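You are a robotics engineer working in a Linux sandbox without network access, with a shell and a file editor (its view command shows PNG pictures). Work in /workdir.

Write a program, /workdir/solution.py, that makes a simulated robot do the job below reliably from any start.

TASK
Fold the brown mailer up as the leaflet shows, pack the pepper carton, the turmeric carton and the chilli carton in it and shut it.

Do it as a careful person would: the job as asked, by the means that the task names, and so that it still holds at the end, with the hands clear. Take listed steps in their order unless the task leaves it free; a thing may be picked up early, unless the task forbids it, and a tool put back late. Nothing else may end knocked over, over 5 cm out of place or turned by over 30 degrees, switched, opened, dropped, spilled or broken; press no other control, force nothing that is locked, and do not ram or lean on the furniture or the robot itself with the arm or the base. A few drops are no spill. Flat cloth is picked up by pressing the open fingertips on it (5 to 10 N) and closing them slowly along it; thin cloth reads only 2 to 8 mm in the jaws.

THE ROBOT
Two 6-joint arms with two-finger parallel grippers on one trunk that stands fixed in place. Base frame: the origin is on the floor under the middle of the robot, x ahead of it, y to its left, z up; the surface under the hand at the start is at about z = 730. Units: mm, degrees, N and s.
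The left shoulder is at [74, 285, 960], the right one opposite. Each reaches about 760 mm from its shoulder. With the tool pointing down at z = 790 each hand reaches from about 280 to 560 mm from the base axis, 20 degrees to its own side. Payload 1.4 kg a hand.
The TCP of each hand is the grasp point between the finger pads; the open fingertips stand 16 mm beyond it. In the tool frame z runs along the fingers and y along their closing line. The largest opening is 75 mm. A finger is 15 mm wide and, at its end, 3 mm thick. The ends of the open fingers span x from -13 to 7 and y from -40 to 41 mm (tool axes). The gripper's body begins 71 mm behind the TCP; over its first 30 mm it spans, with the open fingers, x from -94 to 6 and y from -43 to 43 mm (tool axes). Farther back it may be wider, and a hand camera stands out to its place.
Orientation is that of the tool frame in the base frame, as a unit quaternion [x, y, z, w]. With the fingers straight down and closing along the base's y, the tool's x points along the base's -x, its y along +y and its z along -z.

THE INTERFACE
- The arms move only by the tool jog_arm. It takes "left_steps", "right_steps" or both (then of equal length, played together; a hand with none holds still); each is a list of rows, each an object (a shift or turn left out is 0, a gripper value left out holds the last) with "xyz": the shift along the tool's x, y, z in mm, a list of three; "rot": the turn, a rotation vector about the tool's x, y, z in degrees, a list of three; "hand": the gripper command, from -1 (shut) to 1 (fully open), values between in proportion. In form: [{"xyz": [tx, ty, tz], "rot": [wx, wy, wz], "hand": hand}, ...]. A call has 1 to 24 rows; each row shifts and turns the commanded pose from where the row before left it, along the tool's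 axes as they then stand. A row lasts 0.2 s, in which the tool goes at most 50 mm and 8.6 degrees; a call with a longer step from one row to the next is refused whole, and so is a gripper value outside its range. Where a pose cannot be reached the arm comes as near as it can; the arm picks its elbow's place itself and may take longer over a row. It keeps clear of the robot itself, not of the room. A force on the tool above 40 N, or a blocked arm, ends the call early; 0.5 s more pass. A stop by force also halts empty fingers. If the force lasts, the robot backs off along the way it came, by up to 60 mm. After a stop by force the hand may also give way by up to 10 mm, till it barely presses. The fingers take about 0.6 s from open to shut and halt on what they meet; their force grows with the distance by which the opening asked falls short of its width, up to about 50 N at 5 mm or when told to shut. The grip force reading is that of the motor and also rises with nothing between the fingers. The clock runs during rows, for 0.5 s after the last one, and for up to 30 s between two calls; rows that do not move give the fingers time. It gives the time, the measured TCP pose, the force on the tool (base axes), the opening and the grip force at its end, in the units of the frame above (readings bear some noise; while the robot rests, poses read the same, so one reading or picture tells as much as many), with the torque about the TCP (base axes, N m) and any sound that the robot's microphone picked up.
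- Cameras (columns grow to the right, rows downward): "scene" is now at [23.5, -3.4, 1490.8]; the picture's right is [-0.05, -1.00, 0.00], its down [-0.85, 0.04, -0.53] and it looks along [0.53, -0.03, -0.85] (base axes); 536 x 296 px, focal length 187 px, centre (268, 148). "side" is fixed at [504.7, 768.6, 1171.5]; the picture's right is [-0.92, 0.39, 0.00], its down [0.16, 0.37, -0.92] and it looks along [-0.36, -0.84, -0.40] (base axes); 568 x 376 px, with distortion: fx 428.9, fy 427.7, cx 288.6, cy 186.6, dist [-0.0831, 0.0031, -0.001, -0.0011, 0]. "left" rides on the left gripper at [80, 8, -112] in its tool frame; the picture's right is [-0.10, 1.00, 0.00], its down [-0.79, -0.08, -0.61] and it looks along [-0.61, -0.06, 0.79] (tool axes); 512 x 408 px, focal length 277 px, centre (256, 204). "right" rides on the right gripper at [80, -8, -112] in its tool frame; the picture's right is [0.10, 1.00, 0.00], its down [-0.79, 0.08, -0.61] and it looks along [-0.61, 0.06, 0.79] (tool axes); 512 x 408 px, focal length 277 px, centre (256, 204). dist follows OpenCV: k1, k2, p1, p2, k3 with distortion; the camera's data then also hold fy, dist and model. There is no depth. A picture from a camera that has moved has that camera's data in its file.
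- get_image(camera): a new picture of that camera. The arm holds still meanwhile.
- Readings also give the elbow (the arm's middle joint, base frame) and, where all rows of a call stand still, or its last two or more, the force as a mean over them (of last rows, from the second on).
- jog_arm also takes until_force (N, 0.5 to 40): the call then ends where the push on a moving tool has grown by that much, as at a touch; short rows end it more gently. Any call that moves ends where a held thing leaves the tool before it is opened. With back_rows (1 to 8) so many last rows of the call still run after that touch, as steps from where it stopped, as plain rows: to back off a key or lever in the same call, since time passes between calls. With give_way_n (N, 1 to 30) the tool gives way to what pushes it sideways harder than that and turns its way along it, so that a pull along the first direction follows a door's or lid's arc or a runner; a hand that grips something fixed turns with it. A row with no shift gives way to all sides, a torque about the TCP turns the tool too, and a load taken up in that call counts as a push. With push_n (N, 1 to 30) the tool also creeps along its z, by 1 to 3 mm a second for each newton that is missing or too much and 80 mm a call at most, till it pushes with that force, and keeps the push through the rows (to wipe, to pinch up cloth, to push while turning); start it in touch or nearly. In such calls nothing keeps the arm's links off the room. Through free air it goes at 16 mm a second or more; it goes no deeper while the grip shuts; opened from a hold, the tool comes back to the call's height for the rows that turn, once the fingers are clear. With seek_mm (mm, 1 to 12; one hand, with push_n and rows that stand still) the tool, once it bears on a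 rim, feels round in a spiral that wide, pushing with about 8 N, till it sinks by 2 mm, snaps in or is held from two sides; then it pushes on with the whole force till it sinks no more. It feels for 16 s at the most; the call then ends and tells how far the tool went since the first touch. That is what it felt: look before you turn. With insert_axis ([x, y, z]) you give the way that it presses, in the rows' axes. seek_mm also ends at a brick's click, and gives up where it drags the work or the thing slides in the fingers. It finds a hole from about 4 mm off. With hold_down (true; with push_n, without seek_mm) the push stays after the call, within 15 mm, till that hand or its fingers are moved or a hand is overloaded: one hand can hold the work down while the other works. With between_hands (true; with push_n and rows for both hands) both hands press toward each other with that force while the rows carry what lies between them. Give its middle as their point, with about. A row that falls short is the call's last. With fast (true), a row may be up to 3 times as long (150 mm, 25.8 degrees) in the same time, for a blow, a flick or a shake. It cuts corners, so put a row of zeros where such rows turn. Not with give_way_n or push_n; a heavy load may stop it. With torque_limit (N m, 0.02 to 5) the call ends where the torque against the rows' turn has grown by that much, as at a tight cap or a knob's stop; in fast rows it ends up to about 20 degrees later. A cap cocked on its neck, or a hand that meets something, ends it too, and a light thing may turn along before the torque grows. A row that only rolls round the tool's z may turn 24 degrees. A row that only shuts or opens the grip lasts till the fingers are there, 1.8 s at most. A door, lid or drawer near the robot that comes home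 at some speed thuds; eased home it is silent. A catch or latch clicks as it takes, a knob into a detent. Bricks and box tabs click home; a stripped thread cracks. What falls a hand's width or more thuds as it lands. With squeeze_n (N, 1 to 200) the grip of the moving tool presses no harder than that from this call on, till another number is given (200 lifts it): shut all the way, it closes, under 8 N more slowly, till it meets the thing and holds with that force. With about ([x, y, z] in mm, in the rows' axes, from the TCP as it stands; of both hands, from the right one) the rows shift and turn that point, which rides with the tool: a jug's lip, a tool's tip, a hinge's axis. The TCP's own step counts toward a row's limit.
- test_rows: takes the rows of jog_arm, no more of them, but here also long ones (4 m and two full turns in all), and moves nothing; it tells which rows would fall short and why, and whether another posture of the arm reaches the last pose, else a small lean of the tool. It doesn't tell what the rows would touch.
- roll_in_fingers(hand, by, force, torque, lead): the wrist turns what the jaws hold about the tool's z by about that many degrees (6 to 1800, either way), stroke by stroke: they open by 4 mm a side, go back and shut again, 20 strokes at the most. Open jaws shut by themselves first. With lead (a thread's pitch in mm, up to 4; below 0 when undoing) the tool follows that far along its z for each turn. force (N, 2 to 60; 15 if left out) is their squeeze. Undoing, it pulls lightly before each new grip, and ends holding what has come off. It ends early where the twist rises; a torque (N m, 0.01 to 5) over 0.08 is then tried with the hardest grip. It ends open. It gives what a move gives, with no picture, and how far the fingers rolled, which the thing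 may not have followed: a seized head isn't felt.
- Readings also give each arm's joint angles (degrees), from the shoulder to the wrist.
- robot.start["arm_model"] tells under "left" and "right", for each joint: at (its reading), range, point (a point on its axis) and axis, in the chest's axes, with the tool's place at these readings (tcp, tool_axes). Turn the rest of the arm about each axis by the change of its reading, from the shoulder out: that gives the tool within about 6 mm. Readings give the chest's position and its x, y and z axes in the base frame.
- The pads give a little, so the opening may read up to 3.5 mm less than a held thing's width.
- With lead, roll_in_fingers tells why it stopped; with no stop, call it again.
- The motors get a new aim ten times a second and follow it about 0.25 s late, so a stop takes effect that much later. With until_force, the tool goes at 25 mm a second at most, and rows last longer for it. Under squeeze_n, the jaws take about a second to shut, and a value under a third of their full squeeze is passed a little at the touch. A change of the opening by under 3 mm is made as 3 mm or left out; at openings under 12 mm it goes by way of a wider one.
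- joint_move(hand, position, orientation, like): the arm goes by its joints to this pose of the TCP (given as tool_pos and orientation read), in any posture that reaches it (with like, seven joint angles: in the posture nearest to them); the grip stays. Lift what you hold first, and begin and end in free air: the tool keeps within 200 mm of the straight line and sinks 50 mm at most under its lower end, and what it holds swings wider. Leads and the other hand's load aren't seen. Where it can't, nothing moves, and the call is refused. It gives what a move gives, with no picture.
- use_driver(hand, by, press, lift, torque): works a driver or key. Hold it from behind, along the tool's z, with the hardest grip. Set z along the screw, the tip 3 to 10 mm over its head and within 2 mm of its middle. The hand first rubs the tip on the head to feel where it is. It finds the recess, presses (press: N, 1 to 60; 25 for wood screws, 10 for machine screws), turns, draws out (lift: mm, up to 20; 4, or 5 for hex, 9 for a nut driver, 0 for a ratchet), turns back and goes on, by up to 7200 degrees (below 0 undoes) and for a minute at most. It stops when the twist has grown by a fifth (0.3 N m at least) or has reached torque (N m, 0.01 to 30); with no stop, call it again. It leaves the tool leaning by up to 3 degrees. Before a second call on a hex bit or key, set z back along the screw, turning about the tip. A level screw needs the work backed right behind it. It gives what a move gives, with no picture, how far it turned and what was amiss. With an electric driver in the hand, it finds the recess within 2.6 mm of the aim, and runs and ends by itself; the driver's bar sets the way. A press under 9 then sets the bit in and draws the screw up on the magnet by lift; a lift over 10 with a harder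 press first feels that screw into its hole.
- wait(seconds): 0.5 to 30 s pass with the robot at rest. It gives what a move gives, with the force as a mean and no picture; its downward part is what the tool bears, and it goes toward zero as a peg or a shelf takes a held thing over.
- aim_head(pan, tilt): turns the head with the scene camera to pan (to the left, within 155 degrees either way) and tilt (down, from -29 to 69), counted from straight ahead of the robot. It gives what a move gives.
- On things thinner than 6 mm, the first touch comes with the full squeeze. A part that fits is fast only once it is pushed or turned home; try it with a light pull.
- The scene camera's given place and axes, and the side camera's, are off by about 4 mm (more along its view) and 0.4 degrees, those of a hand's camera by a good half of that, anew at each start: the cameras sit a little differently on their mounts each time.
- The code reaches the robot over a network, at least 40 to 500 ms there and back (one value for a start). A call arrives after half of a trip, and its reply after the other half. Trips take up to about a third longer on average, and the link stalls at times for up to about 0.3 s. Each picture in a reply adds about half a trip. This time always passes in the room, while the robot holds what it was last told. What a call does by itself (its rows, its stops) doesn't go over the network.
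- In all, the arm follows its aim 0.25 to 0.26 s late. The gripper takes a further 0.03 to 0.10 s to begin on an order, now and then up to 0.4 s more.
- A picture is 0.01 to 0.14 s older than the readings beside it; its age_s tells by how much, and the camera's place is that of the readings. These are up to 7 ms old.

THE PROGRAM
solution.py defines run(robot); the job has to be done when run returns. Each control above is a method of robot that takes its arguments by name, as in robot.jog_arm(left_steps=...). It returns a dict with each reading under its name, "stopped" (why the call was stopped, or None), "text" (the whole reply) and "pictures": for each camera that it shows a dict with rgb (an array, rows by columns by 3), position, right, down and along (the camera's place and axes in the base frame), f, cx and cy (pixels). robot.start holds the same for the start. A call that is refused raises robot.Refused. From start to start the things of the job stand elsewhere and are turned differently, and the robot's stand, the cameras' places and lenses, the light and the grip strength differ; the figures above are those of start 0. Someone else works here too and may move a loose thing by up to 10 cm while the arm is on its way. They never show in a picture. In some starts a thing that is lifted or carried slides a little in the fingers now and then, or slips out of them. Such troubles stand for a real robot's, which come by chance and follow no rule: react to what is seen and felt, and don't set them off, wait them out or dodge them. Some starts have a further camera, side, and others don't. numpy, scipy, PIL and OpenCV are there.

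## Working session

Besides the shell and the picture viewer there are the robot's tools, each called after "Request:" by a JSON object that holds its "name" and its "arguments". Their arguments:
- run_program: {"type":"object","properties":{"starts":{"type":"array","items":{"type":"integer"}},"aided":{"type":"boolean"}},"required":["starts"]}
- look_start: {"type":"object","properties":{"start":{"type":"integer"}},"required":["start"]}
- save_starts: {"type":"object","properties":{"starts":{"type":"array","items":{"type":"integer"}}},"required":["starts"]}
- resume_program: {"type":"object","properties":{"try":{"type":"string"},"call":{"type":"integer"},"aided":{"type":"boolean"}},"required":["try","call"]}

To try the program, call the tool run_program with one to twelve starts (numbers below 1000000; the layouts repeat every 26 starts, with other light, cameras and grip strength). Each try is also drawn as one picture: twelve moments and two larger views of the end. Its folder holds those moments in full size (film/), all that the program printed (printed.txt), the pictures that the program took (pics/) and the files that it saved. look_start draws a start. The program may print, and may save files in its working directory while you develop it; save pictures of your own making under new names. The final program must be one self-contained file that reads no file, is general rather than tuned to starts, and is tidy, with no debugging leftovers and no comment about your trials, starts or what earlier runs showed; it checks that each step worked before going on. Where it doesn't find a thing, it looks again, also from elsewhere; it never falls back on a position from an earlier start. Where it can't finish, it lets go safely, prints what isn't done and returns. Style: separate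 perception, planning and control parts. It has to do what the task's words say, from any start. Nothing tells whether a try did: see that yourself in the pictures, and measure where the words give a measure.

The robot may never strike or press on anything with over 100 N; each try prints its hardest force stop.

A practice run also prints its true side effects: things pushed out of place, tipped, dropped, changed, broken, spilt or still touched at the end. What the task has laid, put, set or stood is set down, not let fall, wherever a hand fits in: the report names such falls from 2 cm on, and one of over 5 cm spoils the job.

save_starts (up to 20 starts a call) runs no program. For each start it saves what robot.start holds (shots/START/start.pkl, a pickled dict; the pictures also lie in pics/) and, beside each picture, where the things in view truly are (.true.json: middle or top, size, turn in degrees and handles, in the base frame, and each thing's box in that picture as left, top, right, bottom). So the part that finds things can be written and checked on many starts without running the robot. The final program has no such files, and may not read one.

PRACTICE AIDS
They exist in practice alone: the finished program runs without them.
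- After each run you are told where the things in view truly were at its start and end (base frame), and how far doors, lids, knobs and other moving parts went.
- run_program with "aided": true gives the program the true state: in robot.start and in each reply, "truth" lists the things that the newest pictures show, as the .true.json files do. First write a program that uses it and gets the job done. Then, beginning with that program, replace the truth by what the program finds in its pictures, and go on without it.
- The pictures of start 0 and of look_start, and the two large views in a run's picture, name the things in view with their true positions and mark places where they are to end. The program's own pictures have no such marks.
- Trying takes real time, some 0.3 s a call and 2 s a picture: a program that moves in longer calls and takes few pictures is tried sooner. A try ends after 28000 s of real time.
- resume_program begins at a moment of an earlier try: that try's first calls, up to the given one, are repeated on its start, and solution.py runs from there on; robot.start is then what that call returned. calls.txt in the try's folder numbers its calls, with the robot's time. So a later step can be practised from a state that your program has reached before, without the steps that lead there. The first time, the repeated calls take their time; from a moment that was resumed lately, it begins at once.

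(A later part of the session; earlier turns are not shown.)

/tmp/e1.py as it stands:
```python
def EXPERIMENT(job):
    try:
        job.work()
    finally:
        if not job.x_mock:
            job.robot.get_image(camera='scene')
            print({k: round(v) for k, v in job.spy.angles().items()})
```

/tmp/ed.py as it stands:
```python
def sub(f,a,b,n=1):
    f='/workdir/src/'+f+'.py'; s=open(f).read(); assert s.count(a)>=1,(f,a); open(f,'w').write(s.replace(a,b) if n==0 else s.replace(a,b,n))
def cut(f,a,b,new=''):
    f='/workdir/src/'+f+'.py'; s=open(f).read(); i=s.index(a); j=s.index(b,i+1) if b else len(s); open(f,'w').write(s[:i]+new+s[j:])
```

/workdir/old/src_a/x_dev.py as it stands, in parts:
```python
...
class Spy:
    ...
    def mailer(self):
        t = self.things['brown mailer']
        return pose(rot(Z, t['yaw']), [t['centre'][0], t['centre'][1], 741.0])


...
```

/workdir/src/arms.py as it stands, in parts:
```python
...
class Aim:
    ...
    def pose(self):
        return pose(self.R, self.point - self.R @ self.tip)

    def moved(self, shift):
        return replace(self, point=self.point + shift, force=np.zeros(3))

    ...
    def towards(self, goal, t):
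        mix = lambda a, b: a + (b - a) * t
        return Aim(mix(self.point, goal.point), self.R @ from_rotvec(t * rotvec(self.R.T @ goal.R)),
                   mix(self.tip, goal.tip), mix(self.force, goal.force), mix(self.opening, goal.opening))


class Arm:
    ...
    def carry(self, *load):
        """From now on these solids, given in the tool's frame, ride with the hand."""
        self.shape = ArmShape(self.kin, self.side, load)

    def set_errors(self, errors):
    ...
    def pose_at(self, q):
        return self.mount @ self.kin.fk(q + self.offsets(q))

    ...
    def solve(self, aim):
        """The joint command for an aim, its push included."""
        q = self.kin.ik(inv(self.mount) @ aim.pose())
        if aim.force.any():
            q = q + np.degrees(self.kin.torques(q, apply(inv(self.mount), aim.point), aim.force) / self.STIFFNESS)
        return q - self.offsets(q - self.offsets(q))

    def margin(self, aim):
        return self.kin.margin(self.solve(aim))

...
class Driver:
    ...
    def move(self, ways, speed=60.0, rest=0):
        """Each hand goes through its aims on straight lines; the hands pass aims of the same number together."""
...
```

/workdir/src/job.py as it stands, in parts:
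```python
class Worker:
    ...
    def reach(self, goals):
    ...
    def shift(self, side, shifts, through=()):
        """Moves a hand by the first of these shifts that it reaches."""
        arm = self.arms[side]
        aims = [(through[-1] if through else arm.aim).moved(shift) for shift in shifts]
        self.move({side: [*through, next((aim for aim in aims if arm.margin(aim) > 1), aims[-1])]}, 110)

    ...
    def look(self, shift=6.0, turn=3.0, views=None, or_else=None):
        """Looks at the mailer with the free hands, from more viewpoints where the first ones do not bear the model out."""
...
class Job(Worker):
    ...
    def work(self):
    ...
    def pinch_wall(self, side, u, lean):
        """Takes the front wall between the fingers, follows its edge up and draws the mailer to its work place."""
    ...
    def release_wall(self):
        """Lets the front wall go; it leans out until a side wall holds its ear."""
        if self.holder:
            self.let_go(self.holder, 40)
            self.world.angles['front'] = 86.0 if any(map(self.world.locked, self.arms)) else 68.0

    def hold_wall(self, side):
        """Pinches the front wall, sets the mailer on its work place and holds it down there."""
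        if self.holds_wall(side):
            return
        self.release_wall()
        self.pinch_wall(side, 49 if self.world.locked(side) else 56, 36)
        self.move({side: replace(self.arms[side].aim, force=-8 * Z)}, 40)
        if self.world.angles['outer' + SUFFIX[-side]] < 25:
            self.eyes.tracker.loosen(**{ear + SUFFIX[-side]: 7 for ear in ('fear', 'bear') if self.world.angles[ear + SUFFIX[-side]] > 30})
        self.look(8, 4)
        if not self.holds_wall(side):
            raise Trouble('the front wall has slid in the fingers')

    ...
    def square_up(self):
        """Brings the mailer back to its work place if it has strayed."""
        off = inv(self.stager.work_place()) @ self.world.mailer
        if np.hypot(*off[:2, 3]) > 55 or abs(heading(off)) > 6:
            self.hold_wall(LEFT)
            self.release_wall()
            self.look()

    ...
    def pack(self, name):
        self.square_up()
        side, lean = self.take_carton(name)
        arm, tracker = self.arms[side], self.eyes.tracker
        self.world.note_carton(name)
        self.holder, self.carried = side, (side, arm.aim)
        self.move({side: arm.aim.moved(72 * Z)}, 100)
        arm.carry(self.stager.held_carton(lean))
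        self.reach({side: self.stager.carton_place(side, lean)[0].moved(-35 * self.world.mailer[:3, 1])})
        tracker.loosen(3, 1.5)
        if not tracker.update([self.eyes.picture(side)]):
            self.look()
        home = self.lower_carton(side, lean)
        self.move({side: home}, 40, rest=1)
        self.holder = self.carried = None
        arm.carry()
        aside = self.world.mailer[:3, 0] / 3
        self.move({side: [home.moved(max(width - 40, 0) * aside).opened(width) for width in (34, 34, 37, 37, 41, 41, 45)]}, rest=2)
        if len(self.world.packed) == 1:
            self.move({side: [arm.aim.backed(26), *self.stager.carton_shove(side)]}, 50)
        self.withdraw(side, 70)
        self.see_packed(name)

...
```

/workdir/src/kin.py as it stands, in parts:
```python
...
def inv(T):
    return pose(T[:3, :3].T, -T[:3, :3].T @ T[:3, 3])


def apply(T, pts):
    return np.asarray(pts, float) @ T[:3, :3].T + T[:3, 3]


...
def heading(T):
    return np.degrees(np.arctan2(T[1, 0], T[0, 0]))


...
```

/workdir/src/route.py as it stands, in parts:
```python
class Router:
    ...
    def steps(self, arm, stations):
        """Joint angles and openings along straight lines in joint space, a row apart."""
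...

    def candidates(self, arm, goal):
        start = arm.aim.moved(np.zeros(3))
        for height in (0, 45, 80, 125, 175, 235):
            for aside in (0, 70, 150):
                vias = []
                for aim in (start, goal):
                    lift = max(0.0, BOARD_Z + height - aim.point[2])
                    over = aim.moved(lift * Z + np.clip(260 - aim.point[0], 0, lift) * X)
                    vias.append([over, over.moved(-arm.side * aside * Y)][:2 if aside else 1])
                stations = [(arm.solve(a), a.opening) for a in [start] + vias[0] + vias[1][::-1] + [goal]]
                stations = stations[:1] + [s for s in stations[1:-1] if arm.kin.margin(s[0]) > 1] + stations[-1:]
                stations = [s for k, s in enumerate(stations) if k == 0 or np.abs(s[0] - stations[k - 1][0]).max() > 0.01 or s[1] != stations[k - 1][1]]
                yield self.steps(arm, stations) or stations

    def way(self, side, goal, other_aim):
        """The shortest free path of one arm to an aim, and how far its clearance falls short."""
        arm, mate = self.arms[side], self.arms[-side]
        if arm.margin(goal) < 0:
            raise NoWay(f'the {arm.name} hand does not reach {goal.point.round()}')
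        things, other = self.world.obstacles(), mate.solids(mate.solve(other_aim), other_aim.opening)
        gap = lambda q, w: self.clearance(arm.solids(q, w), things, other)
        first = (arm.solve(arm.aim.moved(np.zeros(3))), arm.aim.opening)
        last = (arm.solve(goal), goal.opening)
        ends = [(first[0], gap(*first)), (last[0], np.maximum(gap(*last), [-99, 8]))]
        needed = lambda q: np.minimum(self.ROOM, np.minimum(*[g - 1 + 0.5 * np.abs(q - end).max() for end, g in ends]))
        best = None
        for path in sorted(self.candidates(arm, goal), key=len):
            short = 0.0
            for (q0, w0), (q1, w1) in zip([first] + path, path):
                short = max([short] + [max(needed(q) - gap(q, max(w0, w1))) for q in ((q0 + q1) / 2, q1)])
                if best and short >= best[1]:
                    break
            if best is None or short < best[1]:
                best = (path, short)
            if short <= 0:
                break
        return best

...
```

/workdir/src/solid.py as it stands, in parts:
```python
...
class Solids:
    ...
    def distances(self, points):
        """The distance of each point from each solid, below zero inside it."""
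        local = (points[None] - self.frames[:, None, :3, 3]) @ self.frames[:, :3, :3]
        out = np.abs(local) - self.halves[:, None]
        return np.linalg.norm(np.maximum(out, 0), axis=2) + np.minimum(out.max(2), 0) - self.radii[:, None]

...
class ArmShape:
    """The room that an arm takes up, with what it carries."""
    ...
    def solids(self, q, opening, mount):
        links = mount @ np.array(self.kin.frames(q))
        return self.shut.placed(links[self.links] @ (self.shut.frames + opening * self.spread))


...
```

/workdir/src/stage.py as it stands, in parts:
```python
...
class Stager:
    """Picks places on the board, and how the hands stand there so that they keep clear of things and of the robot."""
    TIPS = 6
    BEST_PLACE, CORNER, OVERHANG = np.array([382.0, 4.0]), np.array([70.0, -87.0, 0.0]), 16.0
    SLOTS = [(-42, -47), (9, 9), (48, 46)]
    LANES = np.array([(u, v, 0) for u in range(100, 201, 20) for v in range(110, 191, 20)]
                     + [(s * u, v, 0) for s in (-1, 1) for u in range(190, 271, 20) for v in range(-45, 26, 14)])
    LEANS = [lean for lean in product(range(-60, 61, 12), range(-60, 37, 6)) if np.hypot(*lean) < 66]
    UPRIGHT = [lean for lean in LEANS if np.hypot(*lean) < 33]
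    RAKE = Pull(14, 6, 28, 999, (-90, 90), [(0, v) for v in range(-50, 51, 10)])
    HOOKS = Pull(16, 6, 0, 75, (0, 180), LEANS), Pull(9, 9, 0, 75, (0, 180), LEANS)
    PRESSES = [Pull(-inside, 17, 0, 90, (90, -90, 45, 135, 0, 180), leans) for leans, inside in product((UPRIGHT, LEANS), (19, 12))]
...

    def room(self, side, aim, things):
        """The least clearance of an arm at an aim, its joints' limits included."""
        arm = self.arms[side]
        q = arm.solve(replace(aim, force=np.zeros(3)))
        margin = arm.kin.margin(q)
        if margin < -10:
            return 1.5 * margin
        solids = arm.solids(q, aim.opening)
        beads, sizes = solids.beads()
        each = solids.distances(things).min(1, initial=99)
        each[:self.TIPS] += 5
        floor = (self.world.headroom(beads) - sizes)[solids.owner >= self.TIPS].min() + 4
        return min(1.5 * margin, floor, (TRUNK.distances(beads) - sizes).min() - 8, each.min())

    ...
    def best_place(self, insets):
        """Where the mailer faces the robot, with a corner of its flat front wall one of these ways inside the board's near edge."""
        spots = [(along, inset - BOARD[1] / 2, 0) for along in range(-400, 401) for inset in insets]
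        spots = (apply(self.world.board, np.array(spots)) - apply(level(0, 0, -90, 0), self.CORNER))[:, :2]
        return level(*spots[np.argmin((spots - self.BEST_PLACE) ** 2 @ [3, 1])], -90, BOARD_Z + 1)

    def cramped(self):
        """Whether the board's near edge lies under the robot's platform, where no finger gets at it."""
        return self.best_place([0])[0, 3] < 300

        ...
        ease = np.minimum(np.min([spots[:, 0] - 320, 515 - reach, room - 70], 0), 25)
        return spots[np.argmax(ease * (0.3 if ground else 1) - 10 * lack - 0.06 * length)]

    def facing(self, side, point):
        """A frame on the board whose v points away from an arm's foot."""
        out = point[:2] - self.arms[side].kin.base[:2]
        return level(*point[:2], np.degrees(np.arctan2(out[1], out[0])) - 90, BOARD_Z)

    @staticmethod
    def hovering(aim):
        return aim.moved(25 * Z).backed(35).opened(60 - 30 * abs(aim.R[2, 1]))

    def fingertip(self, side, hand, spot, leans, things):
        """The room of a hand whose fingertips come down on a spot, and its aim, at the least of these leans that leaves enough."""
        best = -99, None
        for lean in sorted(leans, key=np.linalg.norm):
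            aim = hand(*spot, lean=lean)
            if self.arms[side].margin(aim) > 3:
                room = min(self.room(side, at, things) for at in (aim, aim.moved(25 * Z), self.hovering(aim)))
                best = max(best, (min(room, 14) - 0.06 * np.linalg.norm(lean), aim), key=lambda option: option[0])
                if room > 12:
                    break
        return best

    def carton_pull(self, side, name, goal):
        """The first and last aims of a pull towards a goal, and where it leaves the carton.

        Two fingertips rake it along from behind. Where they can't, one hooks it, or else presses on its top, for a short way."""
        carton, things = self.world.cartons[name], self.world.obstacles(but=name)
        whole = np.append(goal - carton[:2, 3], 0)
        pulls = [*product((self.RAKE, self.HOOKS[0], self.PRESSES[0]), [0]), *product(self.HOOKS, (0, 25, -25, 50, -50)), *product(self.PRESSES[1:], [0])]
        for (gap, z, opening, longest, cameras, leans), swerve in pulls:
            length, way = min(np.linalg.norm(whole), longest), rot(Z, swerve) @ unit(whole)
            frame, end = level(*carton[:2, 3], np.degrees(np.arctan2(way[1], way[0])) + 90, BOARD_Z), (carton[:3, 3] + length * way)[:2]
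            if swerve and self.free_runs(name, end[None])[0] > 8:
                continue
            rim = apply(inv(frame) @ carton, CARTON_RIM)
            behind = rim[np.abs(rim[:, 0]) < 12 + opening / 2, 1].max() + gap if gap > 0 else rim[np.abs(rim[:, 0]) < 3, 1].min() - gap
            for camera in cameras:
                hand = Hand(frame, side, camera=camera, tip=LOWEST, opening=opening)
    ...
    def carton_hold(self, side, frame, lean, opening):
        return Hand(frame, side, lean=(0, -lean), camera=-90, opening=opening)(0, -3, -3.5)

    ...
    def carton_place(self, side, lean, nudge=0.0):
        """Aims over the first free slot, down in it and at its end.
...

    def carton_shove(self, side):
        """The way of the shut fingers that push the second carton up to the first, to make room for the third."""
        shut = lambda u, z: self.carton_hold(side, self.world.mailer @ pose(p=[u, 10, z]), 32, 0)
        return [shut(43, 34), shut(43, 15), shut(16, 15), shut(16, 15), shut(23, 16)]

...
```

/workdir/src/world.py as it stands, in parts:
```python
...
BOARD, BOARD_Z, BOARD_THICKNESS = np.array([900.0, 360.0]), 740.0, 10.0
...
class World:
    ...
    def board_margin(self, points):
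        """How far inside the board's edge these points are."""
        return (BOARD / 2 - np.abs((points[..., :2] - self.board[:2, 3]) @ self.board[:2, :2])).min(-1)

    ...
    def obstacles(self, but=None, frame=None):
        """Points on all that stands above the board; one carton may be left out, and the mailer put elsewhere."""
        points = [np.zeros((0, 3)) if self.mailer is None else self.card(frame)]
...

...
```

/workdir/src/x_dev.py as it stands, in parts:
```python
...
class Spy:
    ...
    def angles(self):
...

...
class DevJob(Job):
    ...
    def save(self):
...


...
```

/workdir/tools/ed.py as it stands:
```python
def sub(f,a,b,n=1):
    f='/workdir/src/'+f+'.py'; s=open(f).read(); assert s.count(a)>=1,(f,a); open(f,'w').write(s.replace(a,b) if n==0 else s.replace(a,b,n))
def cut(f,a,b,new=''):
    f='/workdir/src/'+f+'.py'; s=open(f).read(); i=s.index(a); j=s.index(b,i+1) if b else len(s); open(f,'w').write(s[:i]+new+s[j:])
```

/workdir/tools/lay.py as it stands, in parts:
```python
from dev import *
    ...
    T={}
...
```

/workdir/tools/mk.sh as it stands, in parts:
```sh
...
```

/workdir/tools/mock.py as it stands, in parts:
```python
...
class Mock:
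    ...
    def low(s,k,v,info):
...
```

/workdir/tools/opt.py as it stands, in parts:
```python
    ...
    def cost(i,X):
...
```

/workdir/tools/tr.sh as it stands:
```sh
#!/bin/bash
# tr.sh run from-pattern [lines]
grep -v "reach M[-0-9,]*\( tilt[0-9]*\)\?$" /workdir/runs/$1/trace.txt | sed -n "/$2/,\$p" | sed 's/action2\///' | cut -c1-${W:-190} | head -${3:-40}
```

```bash
cd /workdir/tools && python3 - <<'Q'
from ed import *
sub('job','''        self.release_wall()
        self.pinch_wall(side, 49 if''','''        self.release_wall()
        if self.world.mailer[0, 3] < self.stager.NEAREST:
            self.pinch_wall(side, 40, 15)
            self.release_wall()
            self.look(8, 4)
        self.pinch_wall(side, 49 if''')
sub('job','''np.hypot(*off[:2, 3]) > 55 or abs(heading(off)) > 6:''','''np.hypot(*off[:2, 3]) > 55 or abs(heading(off)) > 6 or self.world.mailer[0, 3] < self.stager.NEAREST:''')
sub('stage','''    TIPS = 6
''','''    TIPS, NEAREST = 6, 290.0
''')
sub('stage','''self.best_place([0])[0, 3] < 300''','''self.best_place([0])[0, 3] < self.NEAREST''')
Q
cd /workdir && EXP=/tmp/e1.py tools/mk.sh dev && START=0 python3 tools/mock.py 2>&1 | cut -c1-190 | head -50; python3 tools/lay.py
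```

```text
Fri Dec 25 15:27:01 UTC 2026
######## start 0
 129s work/fold_front.0    !!rfloor=-3
 223s press/reach       !!lm=2j3
 224s lift_lid/press    !!lm=2j3 lplat=6
 235s withdraw/shift    !!lm=2j3
 238s go_to_view/reach    !!lm=4j3
 244s pinch_wall/reach    !!lplat=7
 329s fold_ears/fold_ear.1    !!lm=2j3
 333s go_to_view/reach    !!lm=1j3
 377s fold_ears/fold_ear.1    !!rm=2j3
 380s go_to_view/reach    !!rm=1j3
 502s withdraw/shift    !!lplat=2
 563s withdraw/shift    !!rplat=8
 594s withdraw/shift    !!rplat=2
 610s work/close_row    !!arms=17j5
 612s work/close_row    !!rplat=9 lplat=9
 654s fold_wing/reach    !!lm=2j6
 684s fold_tuck/release_lid    !!rm=1j3
ALL DONE 699.5000000000077
cpu 25
 0 M[237.0, -30.0]    -90 B[305.0, -30.0] -90.0 x+y=275 p[276, 310]-164 t[217, -333]-117 c[354, -392]95  [ -0.  -0. 960.] []
 1 M[401.0, 5.0]    -45 p[256, 248]-132 t[552, -187]-11 c[677, -146]-64  [  0.   0. 960.] []
 2 M[472.0, -66.0]    -45 p[385, 172]-72 t[704, -135]-22 c[714, -325]-17  [  0.  -0. 960.] []
 3 M[472.0, -66.0]    -45 B[520.0, -18.0] -45.0 x+y=502 p[310, 218]-2 t[591, -317]116 c[670, -124]160  [  0.   0. 960.] []
 4 M[472.0, -66.0]    -45 p[397, 173]-70 t[610, -318]28 c[689, -200]-80  [ -0.  -0. 960.] []
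 5 M[441.0, 36.0]    -25 B[520.0, 53.0] -45.0 x+y=573 p[313, 301]-17 t[615, -208]-98 c[750, -226]1  [ -0.  -0. 960.] []
 6 M[472.0, 5.0]    -45 B[520.0, 53.0] -45.0 x+y=573 p[269, 75]-117 t[670, -270]139 c[755, -199]-151  [  0.  -0. 960.] []
 7 M[401.0, -66.0]    -45 B[449.0, -18.0] -45.0 x+y=431 p[216, 96]106 t[538, -317]134 c[593, -133]124  [ -0.  -0. 960.] []
 8 M[472.0, 5.0]    -45 B[520.0, 53.0] -45.0 x+y=573 p[339, 243]-136 t[742, -218]161 c[639, -236]69  [  0.   0. 960.] []
 9 M[472.0, 5.0]    -45 B[520.0, 53.0] -45.0 x+y=573 p[313, 271]-69 t[637, -268]-89 c[715, -231]35  [ -0.   0. 960.] []
10 M[400.0, 29.0]   -171 B[449.0, -18.0] -45.0 x+y=431 p[184, 120]-130 t[544, -255]122 c[629, -329]107  [ -0.   0. 960.] []
11 M[435.0, -63.0]    -46 p[272, 220]31 t[694, -294]-10 c[658, -108]100  [ -0.  -0. 960.] []
12 M[401.0, 5.0]    -45 B[449.0, 53.0] -45.0 x+y=502 p[269, 255]-87 t[562, -238]147 c[467, -187]124  [ -0.   0. 960.] []
13 M[401.0, -66.0]    -45 B[449.0, -18.0] -45.0 x+y=431 p[216, 7]-156 t[617, -248]51 c[595, -140]114  [  0.  -0. 960.] []
14 M[432.0, -94.0]    -18 B[438.0, -10.0] -45.0 x+y=428 p[230, 196]140 t[706, -233]90 c[591, -336]142  [ -0.  -0. 960.] []
15 M[366.0, -30.0]    -45 p[209, 223]76 t[601, -270]161 c[641, -203]-148  [ -0.  -0. 960.] []
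16 M[401.0, 5.0]    -45 B[449.0, 53.0] -45.0 x+y=502 p[242, 271]150 t[604, -281]-44 c[632, -90]-102  [ -0.   0. 960.] []
17 M[348.0, -14.0]    -45 B[365.0, 63.0] -45.0 x+y=428 p[234, 255]75 t[630, -144]52 c[526, -233]124  [ -0.  -0. 960.] []
18 M[499.0, -104.0]    -47 B[487.0, 8.0] -45.0 x+y=495 p[331, 228]-5 t[676, -260]-31 c[768, -223]61  [  0.  -0. 960.] []
19 M[401.0, -66.0]    -45 p[339, 158]103 t[580, -308]59 c[676, -245]-128  [  0.   0. 960.] []
20 M[453.0, 17.0]    -45 B[501.0, 65.0] -45.0 x+y=566 p[248, 286]-171 t[707, -219]-176 c[738, -125]-68  [  0.   0. 960.] []
21 M[409.0, -74.0]    -45 B[457.0, -26.0] -45.0 x+y=431 p[229, 222]46 t[668, -263]-64 c[479, -267]117  [ -0.   0. 960.] []
22 M[472.0, 5.0]    -45 B[520.0, 53.0] -45.0 x+y=573 p[330, 288]-161 t[609, -233]159 c[763, -155]-72  [  0.  -0. 960.] []
23 M[472.0, -66.0]    -45 B[520.0, -18.0] -45.0 x+y=502 p[371, 169]134 t[725, -185]-118 c[712, -289]156  [  0.   0. 960.] []
24 M[436.0, -30.0]    -45 B[484.0, 18.0] -45.0 x+y=502 p[238, 180]-33 t[572, -260]92 c[666, -293]81  [ -0.   0. 960.] []
25 M[401.0, 5.0]    -45 B[449.0, 53.0] -45.0 x+y=502 p[210, 288]-141 t[602, -138]123 c[713, -145]73  [  0.  -0. 960.] []
```

```bash
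cd /workdir/tools && python3 - <<'Q'
from ed import *
sub('job','''        arm = self.arms[side]
        aims = [(through[-1] if through else arm.aim).moved(shift) for shift in shifts]
        self.move({side: [*through, next((aim for aim in aims if arm.margin(aim) > 1), aims[-1])]}, 110)''','''        aims = [(through[-1] if through else self.arms[side].aim).moved(shift) for shift in shifts]
        self.move({side: [*through, next((aim for aim in aims if self.stager.room(side, aim) > 1.5), aims[-1])]}, 110)''')
sub('job','''by the first of these shifts that it reaches.''','''by the first of these shifts that it has room for.''')
sub('stage','''    def room(self, side, aim, things):''','''    def room(self, side, aim, things=np.zeros((0, 3))):''')
Q
cd /workdir; ls runs/054_start97 runs/054_start97/pics | tail -40; W=200 tools/tr.sh 054_start97 'pack|carton|TROUBLE|survey' 40
```

```text
273_left.json
273_left.png
275_right.json
275_right.png
276_left.json
276_left.png
277_right.json
277_right.png
280_scene.json
280_scene.png
281_right.json
281_right.png
282_left.json
282_left.png
286_right.json
286_right.png
287_left.json
287_left.png
289_right.json
289_right.png
290_left.json
290_left.png
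291_right.json
291_right.png
294_scene.json
294_scene.png
295_right.json
295_right.png
296_left.json
296_left.png
300_right.json
300_right.png
301_left.json
301_left.png
303_right.json
303_right.png
304_left.json
304_left.png
305_scene.json
305_scene.png
```

```bash
cd /workdir; grep -n "packing the pepper" runs/054_start97/trace.txt | head -3; awk '/packing the pepper/{f=1} f' runs/054_start97/trace.txt | cut -c1-210 | head -40; python3 - <<'Q'
from PIL import Image
import glob
a=Image.open('/workdir/runs/054_start97/pics/280_scene.png').resize((1072,592))
b=Image.open('/workdir/runs/054_start97/pics/282_left.png'); c=Image.open('/workdir/runs/054_start97/pics/276_left.png')
im=Image.new('RGB',(1072,1000)); im.paste(a,(0,0)); im.paste(b,(0,592)); im.paste(c,(520,592)); im.save('/workdir/v/a.png')
Q
```

```text
183:#188 340s == packing the pepper carton
207:#212 373s == packing the pepper carton
218:#226 387s == packing the pepper carton
#188 340s == packing the pepper carton
#189 344s take_carton/reach M383,-23,-86
#190 347s pull_carton/reach M383,-23,-86
#191 347s cartons pepper ~1 at[315. 308.] d[-5.2 -3.8 -1. ]
#192 348s pull_carton/reach M383,-23,-86
#193 350s take_carton/pull_carton M383,-23,-86 |l [370 -85   6] F[ 1 -0  2] w28
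#194 351s take_carton/pull_carton M383,-23,-86 |l [360 -74   7] F[ 1 -1  0] w28
#195 353s take_carton/pull_carton M383,-23,-86 |l [318 -31   7] F[ 2 -2  2] w28
#196 354s take_carton/pull_carton M383,-23,-86 |l [318 -33  63] F[ 1 -0 -1] w60
#197 354s cartons pepper ~2 at[365. 279.] d[-5.7 -4.8  0.5]
#198 355s take_carton/reach M383,-23,-86
#199 358s take_carton/reach M383,-23,-86
#200 358s cartons pepper ~1 at[365. 279.] d[-14.3  -8.8  -0.2]
#201 360s take_carton/reach M383,-23,-86
#202 363s pack/take_carton M383,-23,-86 |l [299 -17   3] F[ 0 -0  1] w36
#203 364s action2/pack M383,-23,-86 |l [298 -15  75] F[ 2 -1 -3] w36
#204 366s pack/reach M383,-23,-86
#204 366s TROUBLE stopped in row 5 (left hand): the held thing left the tool; the commanded pose is now the measured one
#205 367s clear_hands/shift M383,-23,-86 |r [211 -43 196] F[-0 -0 -2] w75
#206 369s clear_hands/shift M383,-23,-86 |l [341   6 197] F[-1  1 -2] w31
#207 371s go_to_view/reach M383,-23,-86
#209 371s look36 rl 0.90 0.2s dM[ 3.7 -3.6 -0.5] innerL=87:+5 topL=92:-6
#210 373s go_to_view/reach M383,-23,-86
#212 373s look37 rl 0.88 0.2s dM[ 3.4 -3.8 -0.4] innerL=87:+5 topL=92:-7 tuck=0:+5
#212 373s == packing the pepper carton
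#213 373s cartons
#214 377s survey/reach M383,-23,-86
#218 378s cartons
#218 378s TROUBLE the pepper carton is not found
#219 381s withdraw/shift M383,-23,-86 |r [ 403 -130  270] F[-1 -1 -2] w75
#220 382s withdraw/shift M383,-23,-86 |l [468 -77 268] F[-1 -0 -2] w75
#221 385s go_to_view/reach M383,-23,-86
#223 385s look38 rl 0.89 0.2s dM[ 3.3 -3.7 -0.2] innerL=87:+5 topL=92:-7 tuck=0:+4
#224 387s go_to_view/reach M383,-23,-86
#226 387s look39 rl 0.90 0.1s dM[ 3.3 -4.1 -0.4] innerL=87:+5 topL=92:-7 tuck=0:+5
#226 387s == packing the pepper carton
#227 387s cartons
#228 391s survey/reach M383,-23,-86
#232 392s cartons
#232 392s TROUBLE the pepper carton is not found
```

View /workdir/v/a.png

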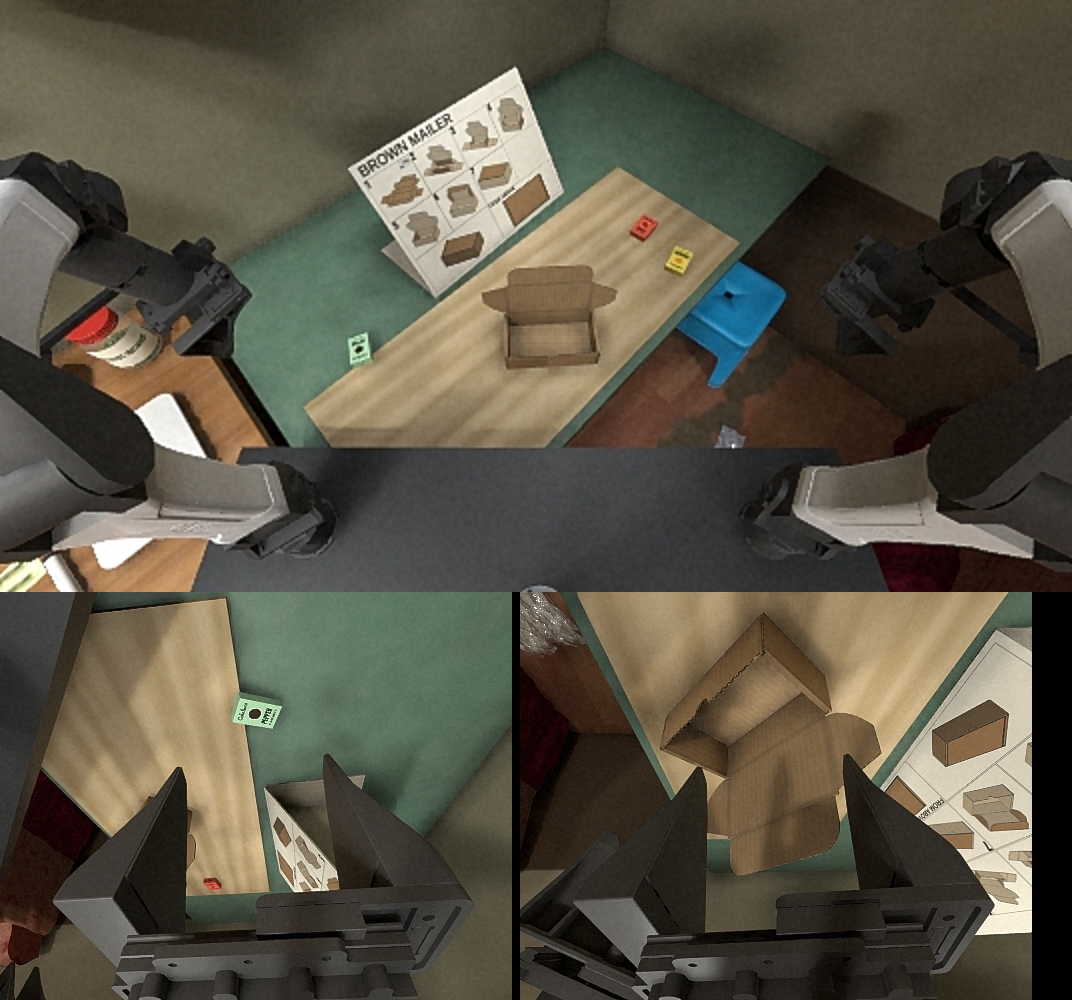

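```bash
cd /workdir; grep -l "packing the" runs/*/trace.txt | wc -l; grep -c "pack/take_carton" runs/*/trace.txt | awk -F: '{s+=$2} END{print s" picks"}'; grep -B3 -A1 "left the tool" runs/*/trace.txt | cut -c1-200 | head -70; grep -h "TROUBLE" runs/05[34]*/trace.txt | cut -d' ' -f3- | sort | uniq -c | sort -rn | cut -c1-150
```

```text
60
150 picks
runs/053_start65/trace.txt-#342 788s fold_tuck/reach M395,-3,-89 tilt6
runs/053_start65/trace.txt-#343 790s shut_lid/fold_tuck M398,-5,-90 tilt6 lid=38 tuck=121 |l [ 14 -17 102] F[ 3 -5  2] w44
runs/053_start65/trace.txt-#344 792s shut_lid/fold_tuck M399,-5,-91 tilt5 tuck=129 |l [  7   5 104] F[-0  1  2] w33
runs/053_start65/trace.txt:#344 792s TROUBLE stopped in row 3 (left hand): the held thing left the tool; the commanded pose is now the measured one
runs/053_start65/trace.txt-#345 795s withdraw/shift M400,-5,-91 tilt5 lid=36 tuck=88 |l [ 30   6 146] F[-1  2 -2] w45
--
runs/053_start76/trace.txt-#312 612s shut_lid/fold_tuck M413,22,-91 tilt5 tuck=147 |l [ 11 -12  98] F[-1  4  0] w25
runs/053_start76/trace.txt-#313 614s shut_lid/fold_tuck M412,22,-91 tilt5 tuck=152 |l [11 -9 98] F[-1  4  0] w22
runs/053_start76/trace.txt-#314 615s shut_lid/fold_tuck M411,22,-91 tilt5 lid=33 |l [  6   3 103] F[0 0 0] w22
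runs/053_start76/trace.txt:#314 615s TROUBLE stopped in row 1 (left hand): the held thing left the tool; the commanded pose is now the measured one
runs/053_start76/trace.txt-#315 617s withdraw/shift M412,23,-91 tilt5 tuck=88 |l [ 25   1 146] F[-1 -0 -2] w45
--
runs/054_start97/trace.txt-#202 363s pack/take_carton M383,-23,-86 |l [299 -17   3] F[ 0 -0  1] w36
runs/054_start97/trace.txt-#203 364s action2/pack M383,-23,-86 |l [298 -15  75] F[ 2 -1 -3] w36
runs/054_start97/trace.txt-#204 366s pack/reach M383,-23,-86
runs/054_start97/trace.txt:#204 366s TROUBLE stopped in row 5 (left hand): the held thing left the tool; the commanded pose is now the measured one
runs/054_start97/trace.txt-#205 367s clear_hands/shift M383,-23,-86 |r [211 -43 196] F[-0 -0 -2] w75
      4 TROUBLE the pepper carton is not found
      1 TROUBLE the pepper carton cannot be taken
      1 TROUBLE the mailer is not where it was
      1 TROUBLE stopped in row 5 (left hand): the held thing left the tool; the commanded pose is now the measured one
      1 TROUBLE stopped in row 3 (left hand): the held thing left the tool; the commanded pose is now the measured one
      1 TROUBLE stopped in row 1 (left hand): the held thing left the tool; the commanded pose is now the measured one
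      1 TROUBLE no free way (16 mm short)
      1 TROUBLE left hand out of reach, approached as far as the arm can
```

```bash
cd /workdir/tools && python3 - <<'Q'
from ed import *
sub('route','''    def candidates(self, arm, goal):
        start''','''    def candidates(self, arm, goal):
        """Paths over and round things, each with its cost; a load is kept over the board if that can be done."""
        start''')
sub('route','''                yield self.steps(arm, stations) or stations
''','''                path = self.steps(arm, stations) or stations
                yield len(path) + aside * arm.loaded, path
''')
sub('route','''for path in sorted(self.candidates(arm, goal), key=len):''','''for _, path in sorted(self.candidates(arm, goal), key=lambda candidate: candidate[0]):''')
sub('arms','''        self.shape = ArmShape(self.kin, self.side, load)
''','''        self.shape, self.loaded = ArmShape(self.kin, self.side, load), bool(load)
''')
Q
cd /workdir; cat > /tmp/e2.py <<'Q'
def EXPERIMENT(job):
    st=job.stager; w=job.world
    way=job.router.way
    def way2(side,goal,other):
        r=way(side,goal,other); arm=job.arms[side]
        if arm.loaded and len(r[0])>4:
            P=np.array([arm.pose_at(q)[:3,3] for q,_ in r[0]])
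            print('carry',side,len(P),round(r[1]),'margin',w.board_margin(P).min().round(),'top',P[:,2].max().round())
        return r
    job.router.way=way2
    job.work()
Q
EXP=/tmp/e2.py tools/mk.sh dev; for s in 19,0,5 23,8,10 2,18,20 3,7,14; do (START=$s python3 tools/mock.py 2>&1 | grep -v "lm=\|rm=" | cut -c1-150 > /tmp/mock_$s.txt) & done; wait; cat /tmp/mock_*.txt; rm /tmp/mock_*.txt; nproc
```

```text
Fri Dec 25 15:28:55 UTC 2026
######## start 19
carry -1 13 0 margin 53.0 top 884.0
carry 1 22 0 margin 65.0 top 996.0
carry 1 21 0 margin 58.0 top 993.0
ALL DONE 576.899999999995
cpu 36
######## start 0
 129s work/fold_front.0    !!rfloor=-3
 244s pinch_wall/reach    !!lplat=7
carry -1 17 0 margin 79.0 top 879.0
carry 1 19 0 margin 131.0 top 993.0
carry 1 23 0 margin 82.0 top 989.0
 610s work/close_row    !!arms=17j5
 613s work/close_row    !!rplat=9 lplat=9
ALL DONE 699.7000000000078
cpu 56
######## start 5
carry -1 10 0 margin 81.0 top 835.0
carry 1 21 0 margin 51.0 top 994.0
carry 1 24 0 margin -14.0 top 930.0
ALL DONE 593.4999999999965
cpu 30
######## start 2
carry -1 16 0 margin 51.0 top 932.0
carry 1 18 0 margin -44.0 top 938.0
carry 1 21 0 margin 34.0 top 989.0
ALL DONE 589.9999999999961
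cpu 38
######## start 18
carry -1 17 0 margin 48.0 top 929.0
carry 1 20 0 margin 31.0 top 989.0
carry 1 19 0 margin 39.0 top 990.0
ALL DONE 595.8999999999969
cpu 41
######## start 20
carry -1 13 0 margin 87.0 top 840.0
carry 1 25 0 margin -9.0 top 930.0
carry 1 19 0 margin -55.0 top 936.0
ALL DONE 581.6999999999956
cpu 37
######## start 23
carry -1 16 0 margin 54.0 top 934.0
carry 1 19 0 margin 14.0 top 990.0
carry 1 20 0 margin 33.0 top 989.0
ALL DONE 578.8999999999951
cpu 37
######## start 8
carry -1 15 0 margin 61.0 top 879.0
carry 1 20 0 margin 40.0 top 989.0
carry 1 19 0 margin 2.0 top 990.0
ALL DONE 576.2999999999948
cpu 38
######## start 10
carry -1 6 0 margin 122.0 top 837.0
carry 1 20 0 margin -19.0 top 959.0
carry 1 21 0 margin 38.0 top 990.0
ALL DONE 585.9999999999957
cpu 41
######## start 3
carry -1 18 0 margin 53.0 top 929.0
carry 1 23 0 margin 8.0 top 989.0
carry 1 20 0 margin 63.0 top 989.0
ALL DONE 562.3999999999928
cpu 36
######## start 7
carry -1 5 0 margin 122.0 top 836.0
carry 1 22 0 margin 20.0 top 989.0
carry 1 21 0 margin -19.0 top 852.0
ALL DONE 571.3999999999938
cpu 38
######## start 14
carry -1 7 0 margin 122.0 top 836.0
carry 1 20 0 margin 86.0 top 988.0
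carry 1 20 0 margin 38.0 top 990.0
ALL DONE 564.799999999993
cpu 38
2
```

```bash
cd /workdir/tools && python3 - <<'Q'
from ed import *
sub('job','''        self.reach({side: self.stager.carton_place(side, lean)[0].moved(-35 * self.world.mailer[:3, 1])})
''','''        for aim in self.stager.carton_way(side, lean):
            self.reach({side: aim})
''')
sub('stage','''    def carton_shove(self, side):''','''    def carton_way(self, side, lean):
        """A low way for a carried carton: beside the mailer, then past the lid's wing to where the camera sees into it."""
        beside = self.carton_hold(side, self.world.mailer @ pose(p=[side * 185, 25, 82]), max(lean, 32), 30)
        return beside, self.carton_place(side, lean)[0].moved(-35 * self.world.mailer[:3, 1])

    def carton_shove(self, side):''')
Q
cd /workdir; sed -i 's/len(r\[0\])>4/len(r[0])>2/' /tmp/e2.py; EXP=/tmp/e2.py tools/mk.sh dev; for s in 19,0,5,23 2,20,10,7; do (START=$s python3 tools/mock.py 2>&1 | grep -v "lm=\|rm=" | cut -c1-150 > /tmp/mock_$s.txt) & done; wait; cat /tmp/mock_*.txt | grep -v cpu | tr '\n' '|' | sed 's/####/\n/g; s/carry//g; s/margin/m/g'; rm /tmp/mock_*.txt
```

```text
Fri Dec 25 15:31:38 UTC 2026


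 start 19| -1 4 0 m 60.0 top 833.0| -1 15 0 m 94.0 top 990.0| 1 7 0 m 1.0 top 841.0| 1 16 0 m 1.0 top 990.0| 1 5 0 m 1.0 top 838.0| 1 16 0 m 1.0 top 990.0|ALL DONE 580.9999999999953|

 start 0| 129s work/fold_front.0    !!rfloor=-3| 244s pinch_wall/reach    !!lplat=7| -1 12 0 m 87.0 top 833.0| -1 11 0 m 127.0 top 929.0| 1 4 0 m 131.0 top 833.0| 1 16 0 m 119.0 top 991.0| 1 7 0 m 115.0 top 833.0| 1 16 0 m 119.0 top 991.0| 614s work/close_row    !!arms=17j5| 617s work/close_row    !!rplat=9 lplat=9|ALL DONE 703.800000000008|

 start 5| -1 10 0 m 76.0 top 833.0| -1 11 0 m 86.0 top 929.0| 1 7 0 m -35.0 top 839.0| 1 16 0 m -35.0 top 992.0| 1 13 0 m -35.0 top 833.0| 1 16 0 m -35.0 top 992.0|ALL DONE 596.2999999999968|

 start 23| -1 6 0 m 63.0 top 833.0| -1 11 0 m 98.0 top 929.0| 1 10 0 m -23.0 top 852.0| 1 16 0 m -23.0 top 990.0| 1 10 0 m -23.0 top 833.0| 1 16 0 m -23.0 top 990.0|ALL DONE 584.1999999999955|

 start 2| -1 5 0 m 61.0 top 833.0| -1 11 0 m 98.0 top 929.0| 1 10 0 m -24.0 top 845.0| 1 16 0 m -24.0 top 989.0| 1 11 0 m -23.0 top 833.0| 1 16 0 m -23.0 top 990.0|ALL DONE 595.499999999997|

 start 20| -1 14 0 m 134.0 top 833.0| -1 11 0 m 87.0 top 929.0| 1 14 0 m -35.0 top 833.0| 1 16 0 m -35.0 top 991.0| 1 10 0 m -35.0 top 849.0| 1 16 0 m -35.0 top 991.0|ALL DONE 588.0999999999959|

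 start 10| -1 6 0 m 98.0 top 833.0| -1 11 0 m 96.0 top 929.0| 1 8 0 m 1.0 top 844.0| 1 16 0 m 1.0 top 989.0| 1 8 0 m 1.0 top 845.0| 1 16 0 m 1.0 top 989.0|ALL DONE 592.2999999999964|

 start 7| -1 3 0 m 98.0 top 833.0| -1 11 0 m 96.0 top 929.0| 1 6 0 m 1.0 top 835.0| 1 16 0 m 1.0 top 990.0| 1 8 0 m 1.0 top 846.0| 1 16 0 m 1.0 top 990.0|ALL DONE 576.4999999999949|
```

```bash
cd /workdir; cat > /tmp/e2.py <<'Q'
def EXPERIMENT(job):
    st=job.stager; w=job.world
    way=job.router.way
    def way2(side,goal,other):
        r=way(side,goal,other); arm=job.arms[side]
        if arm.loaded and len(r[0])>2:
            P=np.array([arm.pose_at(q)[:3,3] for q,_ in r[0]])
            print('carry',side,len(P),round(r[1]),'margin',w.board_margin(P).min().round(),'top',P[:,2].max().round())
            if P[:,2].max()>900:
                things=w.obstacles()
                for t in np.linspace(0,1,7):
                    a=arm.aim.towards(goal,t); so=arm.solids(arm.solve(a),30); d=so.distances(things); k,j=np.unravel_index(d.argmin(),d.shape)
                    print('   ',apply(inv(w.mailer),a.point).round(),'solid',k,'at',apply(inv(w.mailer),things[j]).round(),d.min().round())
                print({k:round(v) for k,v in w.angles.items()})
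        return r
    job.router.way=way2
    job.work()
Q
EXP=/tmp/e2.py tools/mk.sh dev turmeric; START=19 python3 tools/mock.py 2>&1 | grep -v "lm=\|rm=" | cut -c1-250
```

```text
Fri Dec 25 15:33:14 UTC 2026
######## start 19
carry -1 4 0 margin 60.0 top 833.0
carry -1 15 0 margin 94.0 top 990.0
    [-185.   22.   78.] solid 6 at [-121.   47.  122.] 37.0
    [-161.   13.   80.] solid 16 at [-121.   47.   92.] 18.0
    [-138.    4.   81.] solid 16 at [-114.   47.   81.] 7.0
    [-114.   -5.   82.] solid 16 at [-107.   47.   84.] 15.0
    [-90. -14.  83.] solid 16 at [-81. -38.  53.] 18.0
    [-66. -22.  84.] solid 16 at [-46. -46.  52.] 18.0
    [-43. -31.  85.] solid 16 at [-20. -46.  52.] 21.0
{'front': 90, 'back': 90, 'lid': 0, 'tuck': 0, 'fearR': 90, 'bearR': 90, 'wingR': 18, 'outerR': 90, 'topR': 87, 'innerR': 93, 'fearL': 90, 'bearL': 90, 'wingL': 0, 'outerL': 90, 'topL': 87, 'innerL': 93}
stopped 393.0999999999914
cpu 12
```

```bash
cd /workdir/tools && python3 - <<'Q'
from ed import *
sub('stage','[side * 185, 25, 82]','[side * 152, -2, 82]')
Q
cd /workdir; EXP=/tmp/e2.py tools/mk.sh dev pushing; for s in 19,0,5,23 2,20,10,7; do (START=$s python3 tools/mock.py 2>&1 | grep -v "lm=\|rm=" | cut -c1-150 > /tmp/mock_$s.txt) & done; wait; cat /tmp/mock_*.txt | grep -v "cpu\|solid\|front" | tr '\n' '|' | sed 's/####/\n/g; s/carry//g; s/margin/m/g'; rm /tmp/mock_*.txt
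```

```text
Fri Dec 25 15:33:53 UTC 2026


 start 19| -1 5 0 m 65.0 top 833.0| -1 4 0 m 123.0 top 840.0| 1 13 0 m -44.0 top 846.0| 1 15 0 m -101.0 top 835.0| 1 12 0 m -44.0 top 843.0| 1 15 0 m -101.0 top 835.0|stopped 479.399999999988|

 start 0| 244s pinch_wall/reach    !!lplat=7| -1 12 0 m 90.0 top 833.0| -1 4 0 m 160.0 top 835.0| 1 4 0 m 143.0 top 833.0| 1 19 3 m 149.0 top 884.0| 1 8 0 m 117.0 top 833.0| 1 19 3 m 149.0 top 884.0|stopped 601.5999999999963|

 start 5| -1 10 0 m 79.0 top 833.0| -1 4 0 m 86.0 top 835.0| 1 13 0 m -81.0 top 842.0| 1 15 0 m -137.0 top 836.0| 1 18 0 m -81.0 top 833.0| 1 15 0 m -137.0 top 836.0|stopped 494.69999999998714|

 start 23| -1 6 0 m 68.0 top 833.0| -1 4 0 m 98.0 top 837.0| 1 15 0 m -68.0 top 855.0| 1 15 0 m -125.0 top 836.0| 1 15 0 m -68.0 top 838.0| 1 15 0 m -125.0 top 836.0|stopped 482.5999999999878|

 start 2| -1 6 0 m 65.0 top 833.0| -1 4 0 m 99.0 top 840.0| 1 15 0 m -69.0 top 852.0| 1 15 0 m -126.0 top 835.0| 1 16 0 m -68.0 top 838.0| 1 15 0 m -125.0 top 836.0|stopped 494.4999999999874|

 start 20| -1 13 0 m 135.0 top 833.0| -1 4 0 m 87.0 top 840.0| 1 19 0 m -81.0 top 834.0| 1 15 0 m -137.0 top 836.0| 1 15 0 m -81.0 top 851.0| 1 15 0 m -137.0 top 836.0|stopped 486.29999999998773|

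 start 10| -1 6 0 m 121.0 top 833.0| -1 4 0 m 122.0 top 837.0| 1 14 0 m -45.0 top 851.0| 1 15 0 m -101.0 top 835.0| 1 15 0 m -45.0 top 853.0| 1 15 0 m -101.0 top 835.0|stopped 491.2999999999875|

 start 7| -1 3 0 m 131.0 top 833.0| -1 4 0 m 122.0 top 835.0| 1 8 0 m 5.0 top 835.0| 1 15 0 m -101.0 top 836.0| 1 14 0 m -44.0 top 852.0| 1 15 0 m -101.0 top 836.0|stopped 474.4999999999882|
```

```bash
cd /workdir/tools && python3 - <<'Q'
from ed import *
cut('stage','    def carton_way(self','    def carton_shove(self')
sub('job','''        for aim in self.stager.carton_way(side, lean):
            self.reach({side: aim})
''','''        self.reach({side: self.stager.carton_place(side, lean)[0].moved(-27 * self.world.mailer[:3, 1])})
''')
sub('route','each with its cost; a load is kept over the board if that can be done.','each with its cost. A load is kept low.')
sub('route','for aside in (0, 70, 150):','for aside in (0, 70, 110, 150) if arm.loaded else (0, 70, 150):')
sub('route','[:2 if aside else 1])','[:2 if aside and (aim is goal or not arm.loaded) else 1])')
sub('route','len(path) + aside * arm.loaded','len(path) + arm.loaded * (max(height, 80) + aside / 4)')
Q
cd /workdir; EXP=/tmp/e2.py tools/mk.sh dev pushing; for s in 19,0,5,23 2,20,10,7; do (START=$s python3 tools/mock.py 2>&1 | grep -v "lm=\|rm=" | cut -c1-150 > /tmp/mock_$s.txt) & done; wait; cat /tmp/mock_*.txt | grep -v "cpu\|solid\|front" | tr '\n' '|' | sed 's/####/\n/g; s/carry//g; s/margin/m/g'; rm /tmp/mock_*.txt
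```

```text
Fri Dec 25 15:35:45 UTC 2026


 start 19| -1 8 0 m 67.0 top 840.0| 1 19 0 m 15.0 top 945.0| 1 18 0 m 15.0 top 941.0|stopped 472.89999999998827|

 start 0| 244s pinch_wall/reach    !!lplat=7| -1 19 0 m 79.0 top 880.0| 1 14 0 m 139.0 top 930.0| 1 18 0 m 85.0 top 930.0|stopped 595.8999999999955|

 start 5| -1 12 0 m 81.0 top 835.0| 1 19 0 m -21.0 top 940.0| 1 23 0 m -21.0 top 932.0|stopped 487.79999999998745|

 start 23| -1 9 0 m 69.0 top 838.0| 1 19 0 m -37.0 top 940.0| 1 20 0 m -9.0 top 934.0|stopped 475.29999999998813|

 start 2| -1 9 0 m 67.0 top 840.0| 1 18 0 m -38.0 top 936.0| 1 21 0 m -9.0 top 936.0|stopped 486.39999999998776|

 start 20| -1 13 0 m 92.0 top 840.0| 1 24 0 m -21.0 top 934.0| 1 18 0 m -49.0 top 935.0|stopped 478.3999999999881|

 start 10| -1 6 0 m 128.0 top 837.0| 1 20 0 m 15.0 top 951.0| 1 21 0 m 15.0 top 953.0|stopped 484.1999999999878|

 start 7| -1 5 0 m 128.0 top 836.0| 1 19 0 m 15.0 top 936.0| 1 21 0 m -13.0 top 964.0|stopped 469.3999999999884|
```

```bash
cd /workdir/tools && python3 - <<'Q'
from ed import *
cut('route','    def candidates(self','    def way(self','''    @staticmethod
    def straightened(arm, first, last):
        """Aims on the straight line between two others, turned as the joints would turn them on their way."""
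        q0, q1 = arm.solve(first), arm.solve(last)
        return [replace(first.towards(last, t), R=arm.pose_at(q0 + (q1 - q0) * t)[:3, :3]) for t in (0.25, 0.5, 0.75)]

    def candidates(self, arm, goal):
        """Paths over and round things, each with its cost. A load goes straight and low, if it can."""
        start = arm.aim.moved(np.zeros(3))
        for height, aside in product((0, 45, 80, 125, 150, 175, 235) if arm.loaded else (0, 45, 80, 125, 175, 235), (0, 70, 150)):
            vias = []
            for aim in (start, goal):
                lift = max(0.0, BOARD_Z + height - aim.point[2])
                over = aim.moved(lift * Z + np.clip(260 - aim.point[0], 0, lift) * X)
                vias.append([over, over.moved(-arm.side * aside * Y)][:2 if aside else 1])
            far = arm.loaded and np.linalg.norm(goal.point - start.point) > 80
            between = self.straightened(arm, vias[0][-1], vias[1][-1]) if far else []
            stations = [(arm.solve(a), a.opening) for a in [start] + vias[0] + between + vias[1][::-1] + [goal]]
            stations = stations[:1] + [s for s in stations[1:-1] if arm.kin.margin(s[0]) > 1] + stations[-1:]
            stations = [s for k, s in enumerate(stations) if k == 0 or np.abs(s[0] - stations[k - 1][0]).max() > 0.01 or s[1] != stations[k - 1][1]]
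            path = self.steps(arm, stations) or stations
            yield len(path) + arm.loaded * (height + 4 * aside), path

''')
Q
cd /workdir; EXP=/tmp/e2.py tools/mk.sh dev pushing; for s in 19,0,5,23 2,20,10,7; do (START=$s python3 tools/mock.py 2>&1 | grep -v "lm=\|rm=" | cut -c1-150 > /tmp/mock_$s.txt) & done; wait; cat /tmp/mock_*.txt | grep -v "cpu\|solid\|front" | tr '\n' '|' | sed 's/####/\n/g; s/carry//g; s/margin/m/g'; rm /tmp/mock_*.txt
```

```text
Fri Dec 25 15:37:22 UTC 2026


 start 19| -1 8 0 m 75.0 top 840.0| 1 22 0 m 65.0 top 990.0| 1 22 0 m 58.0 top 990.0|stopped 474.2999999999882|

 start 0| 244s pinch_wall/reach    !!lplat=7| -1 19 0 m 79.0 top 881.0| 1 13 0 m 141.0 top 904.0| 1 17 0 m 86.0 top 905.0|stopped 595.4999999999955|

 start 5| -1 12 0 m 87.0 top 835.0| 1 22 0 m 56.0 top 991.0| 1 20 0 m 41.0 top 991.0|stopped 490.4999999999873|

 start 23| -1 12 0 m 72.0 top 837.0| 1 20 0 m 69.0 top 992.0| 1 22 0 m 33.0 top 990.0|stopped 478.99999999998795|

 start 2| -1 12 0 m 70.0 top 840.0| 1 18 0 m 68.0 top 991.0| 1 22 0 m 34.0 top 990.0|stopped 487.99999999998766|

 start 20| -1 16 0 m 92.0 top 840.0| 1 20 0 m 46.0 top 991.0| 1 18 0 m 57.0 top 990.0|stopped 480.09999999998803|

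 start 10| -1 8 0 m 128.0 top 837.0| 1 20 0 m 93.0 top 990.0| 1 20 0 m 82.0 top 990.0|stopped 484.3999999999878|

 start 7| -1 8 0 m 128.0 top 835.0| 1 22 0 m 20.0 top 990.0| 1 20 0 m 93.0 top 991.0|stopped 469.99999999998835|
```

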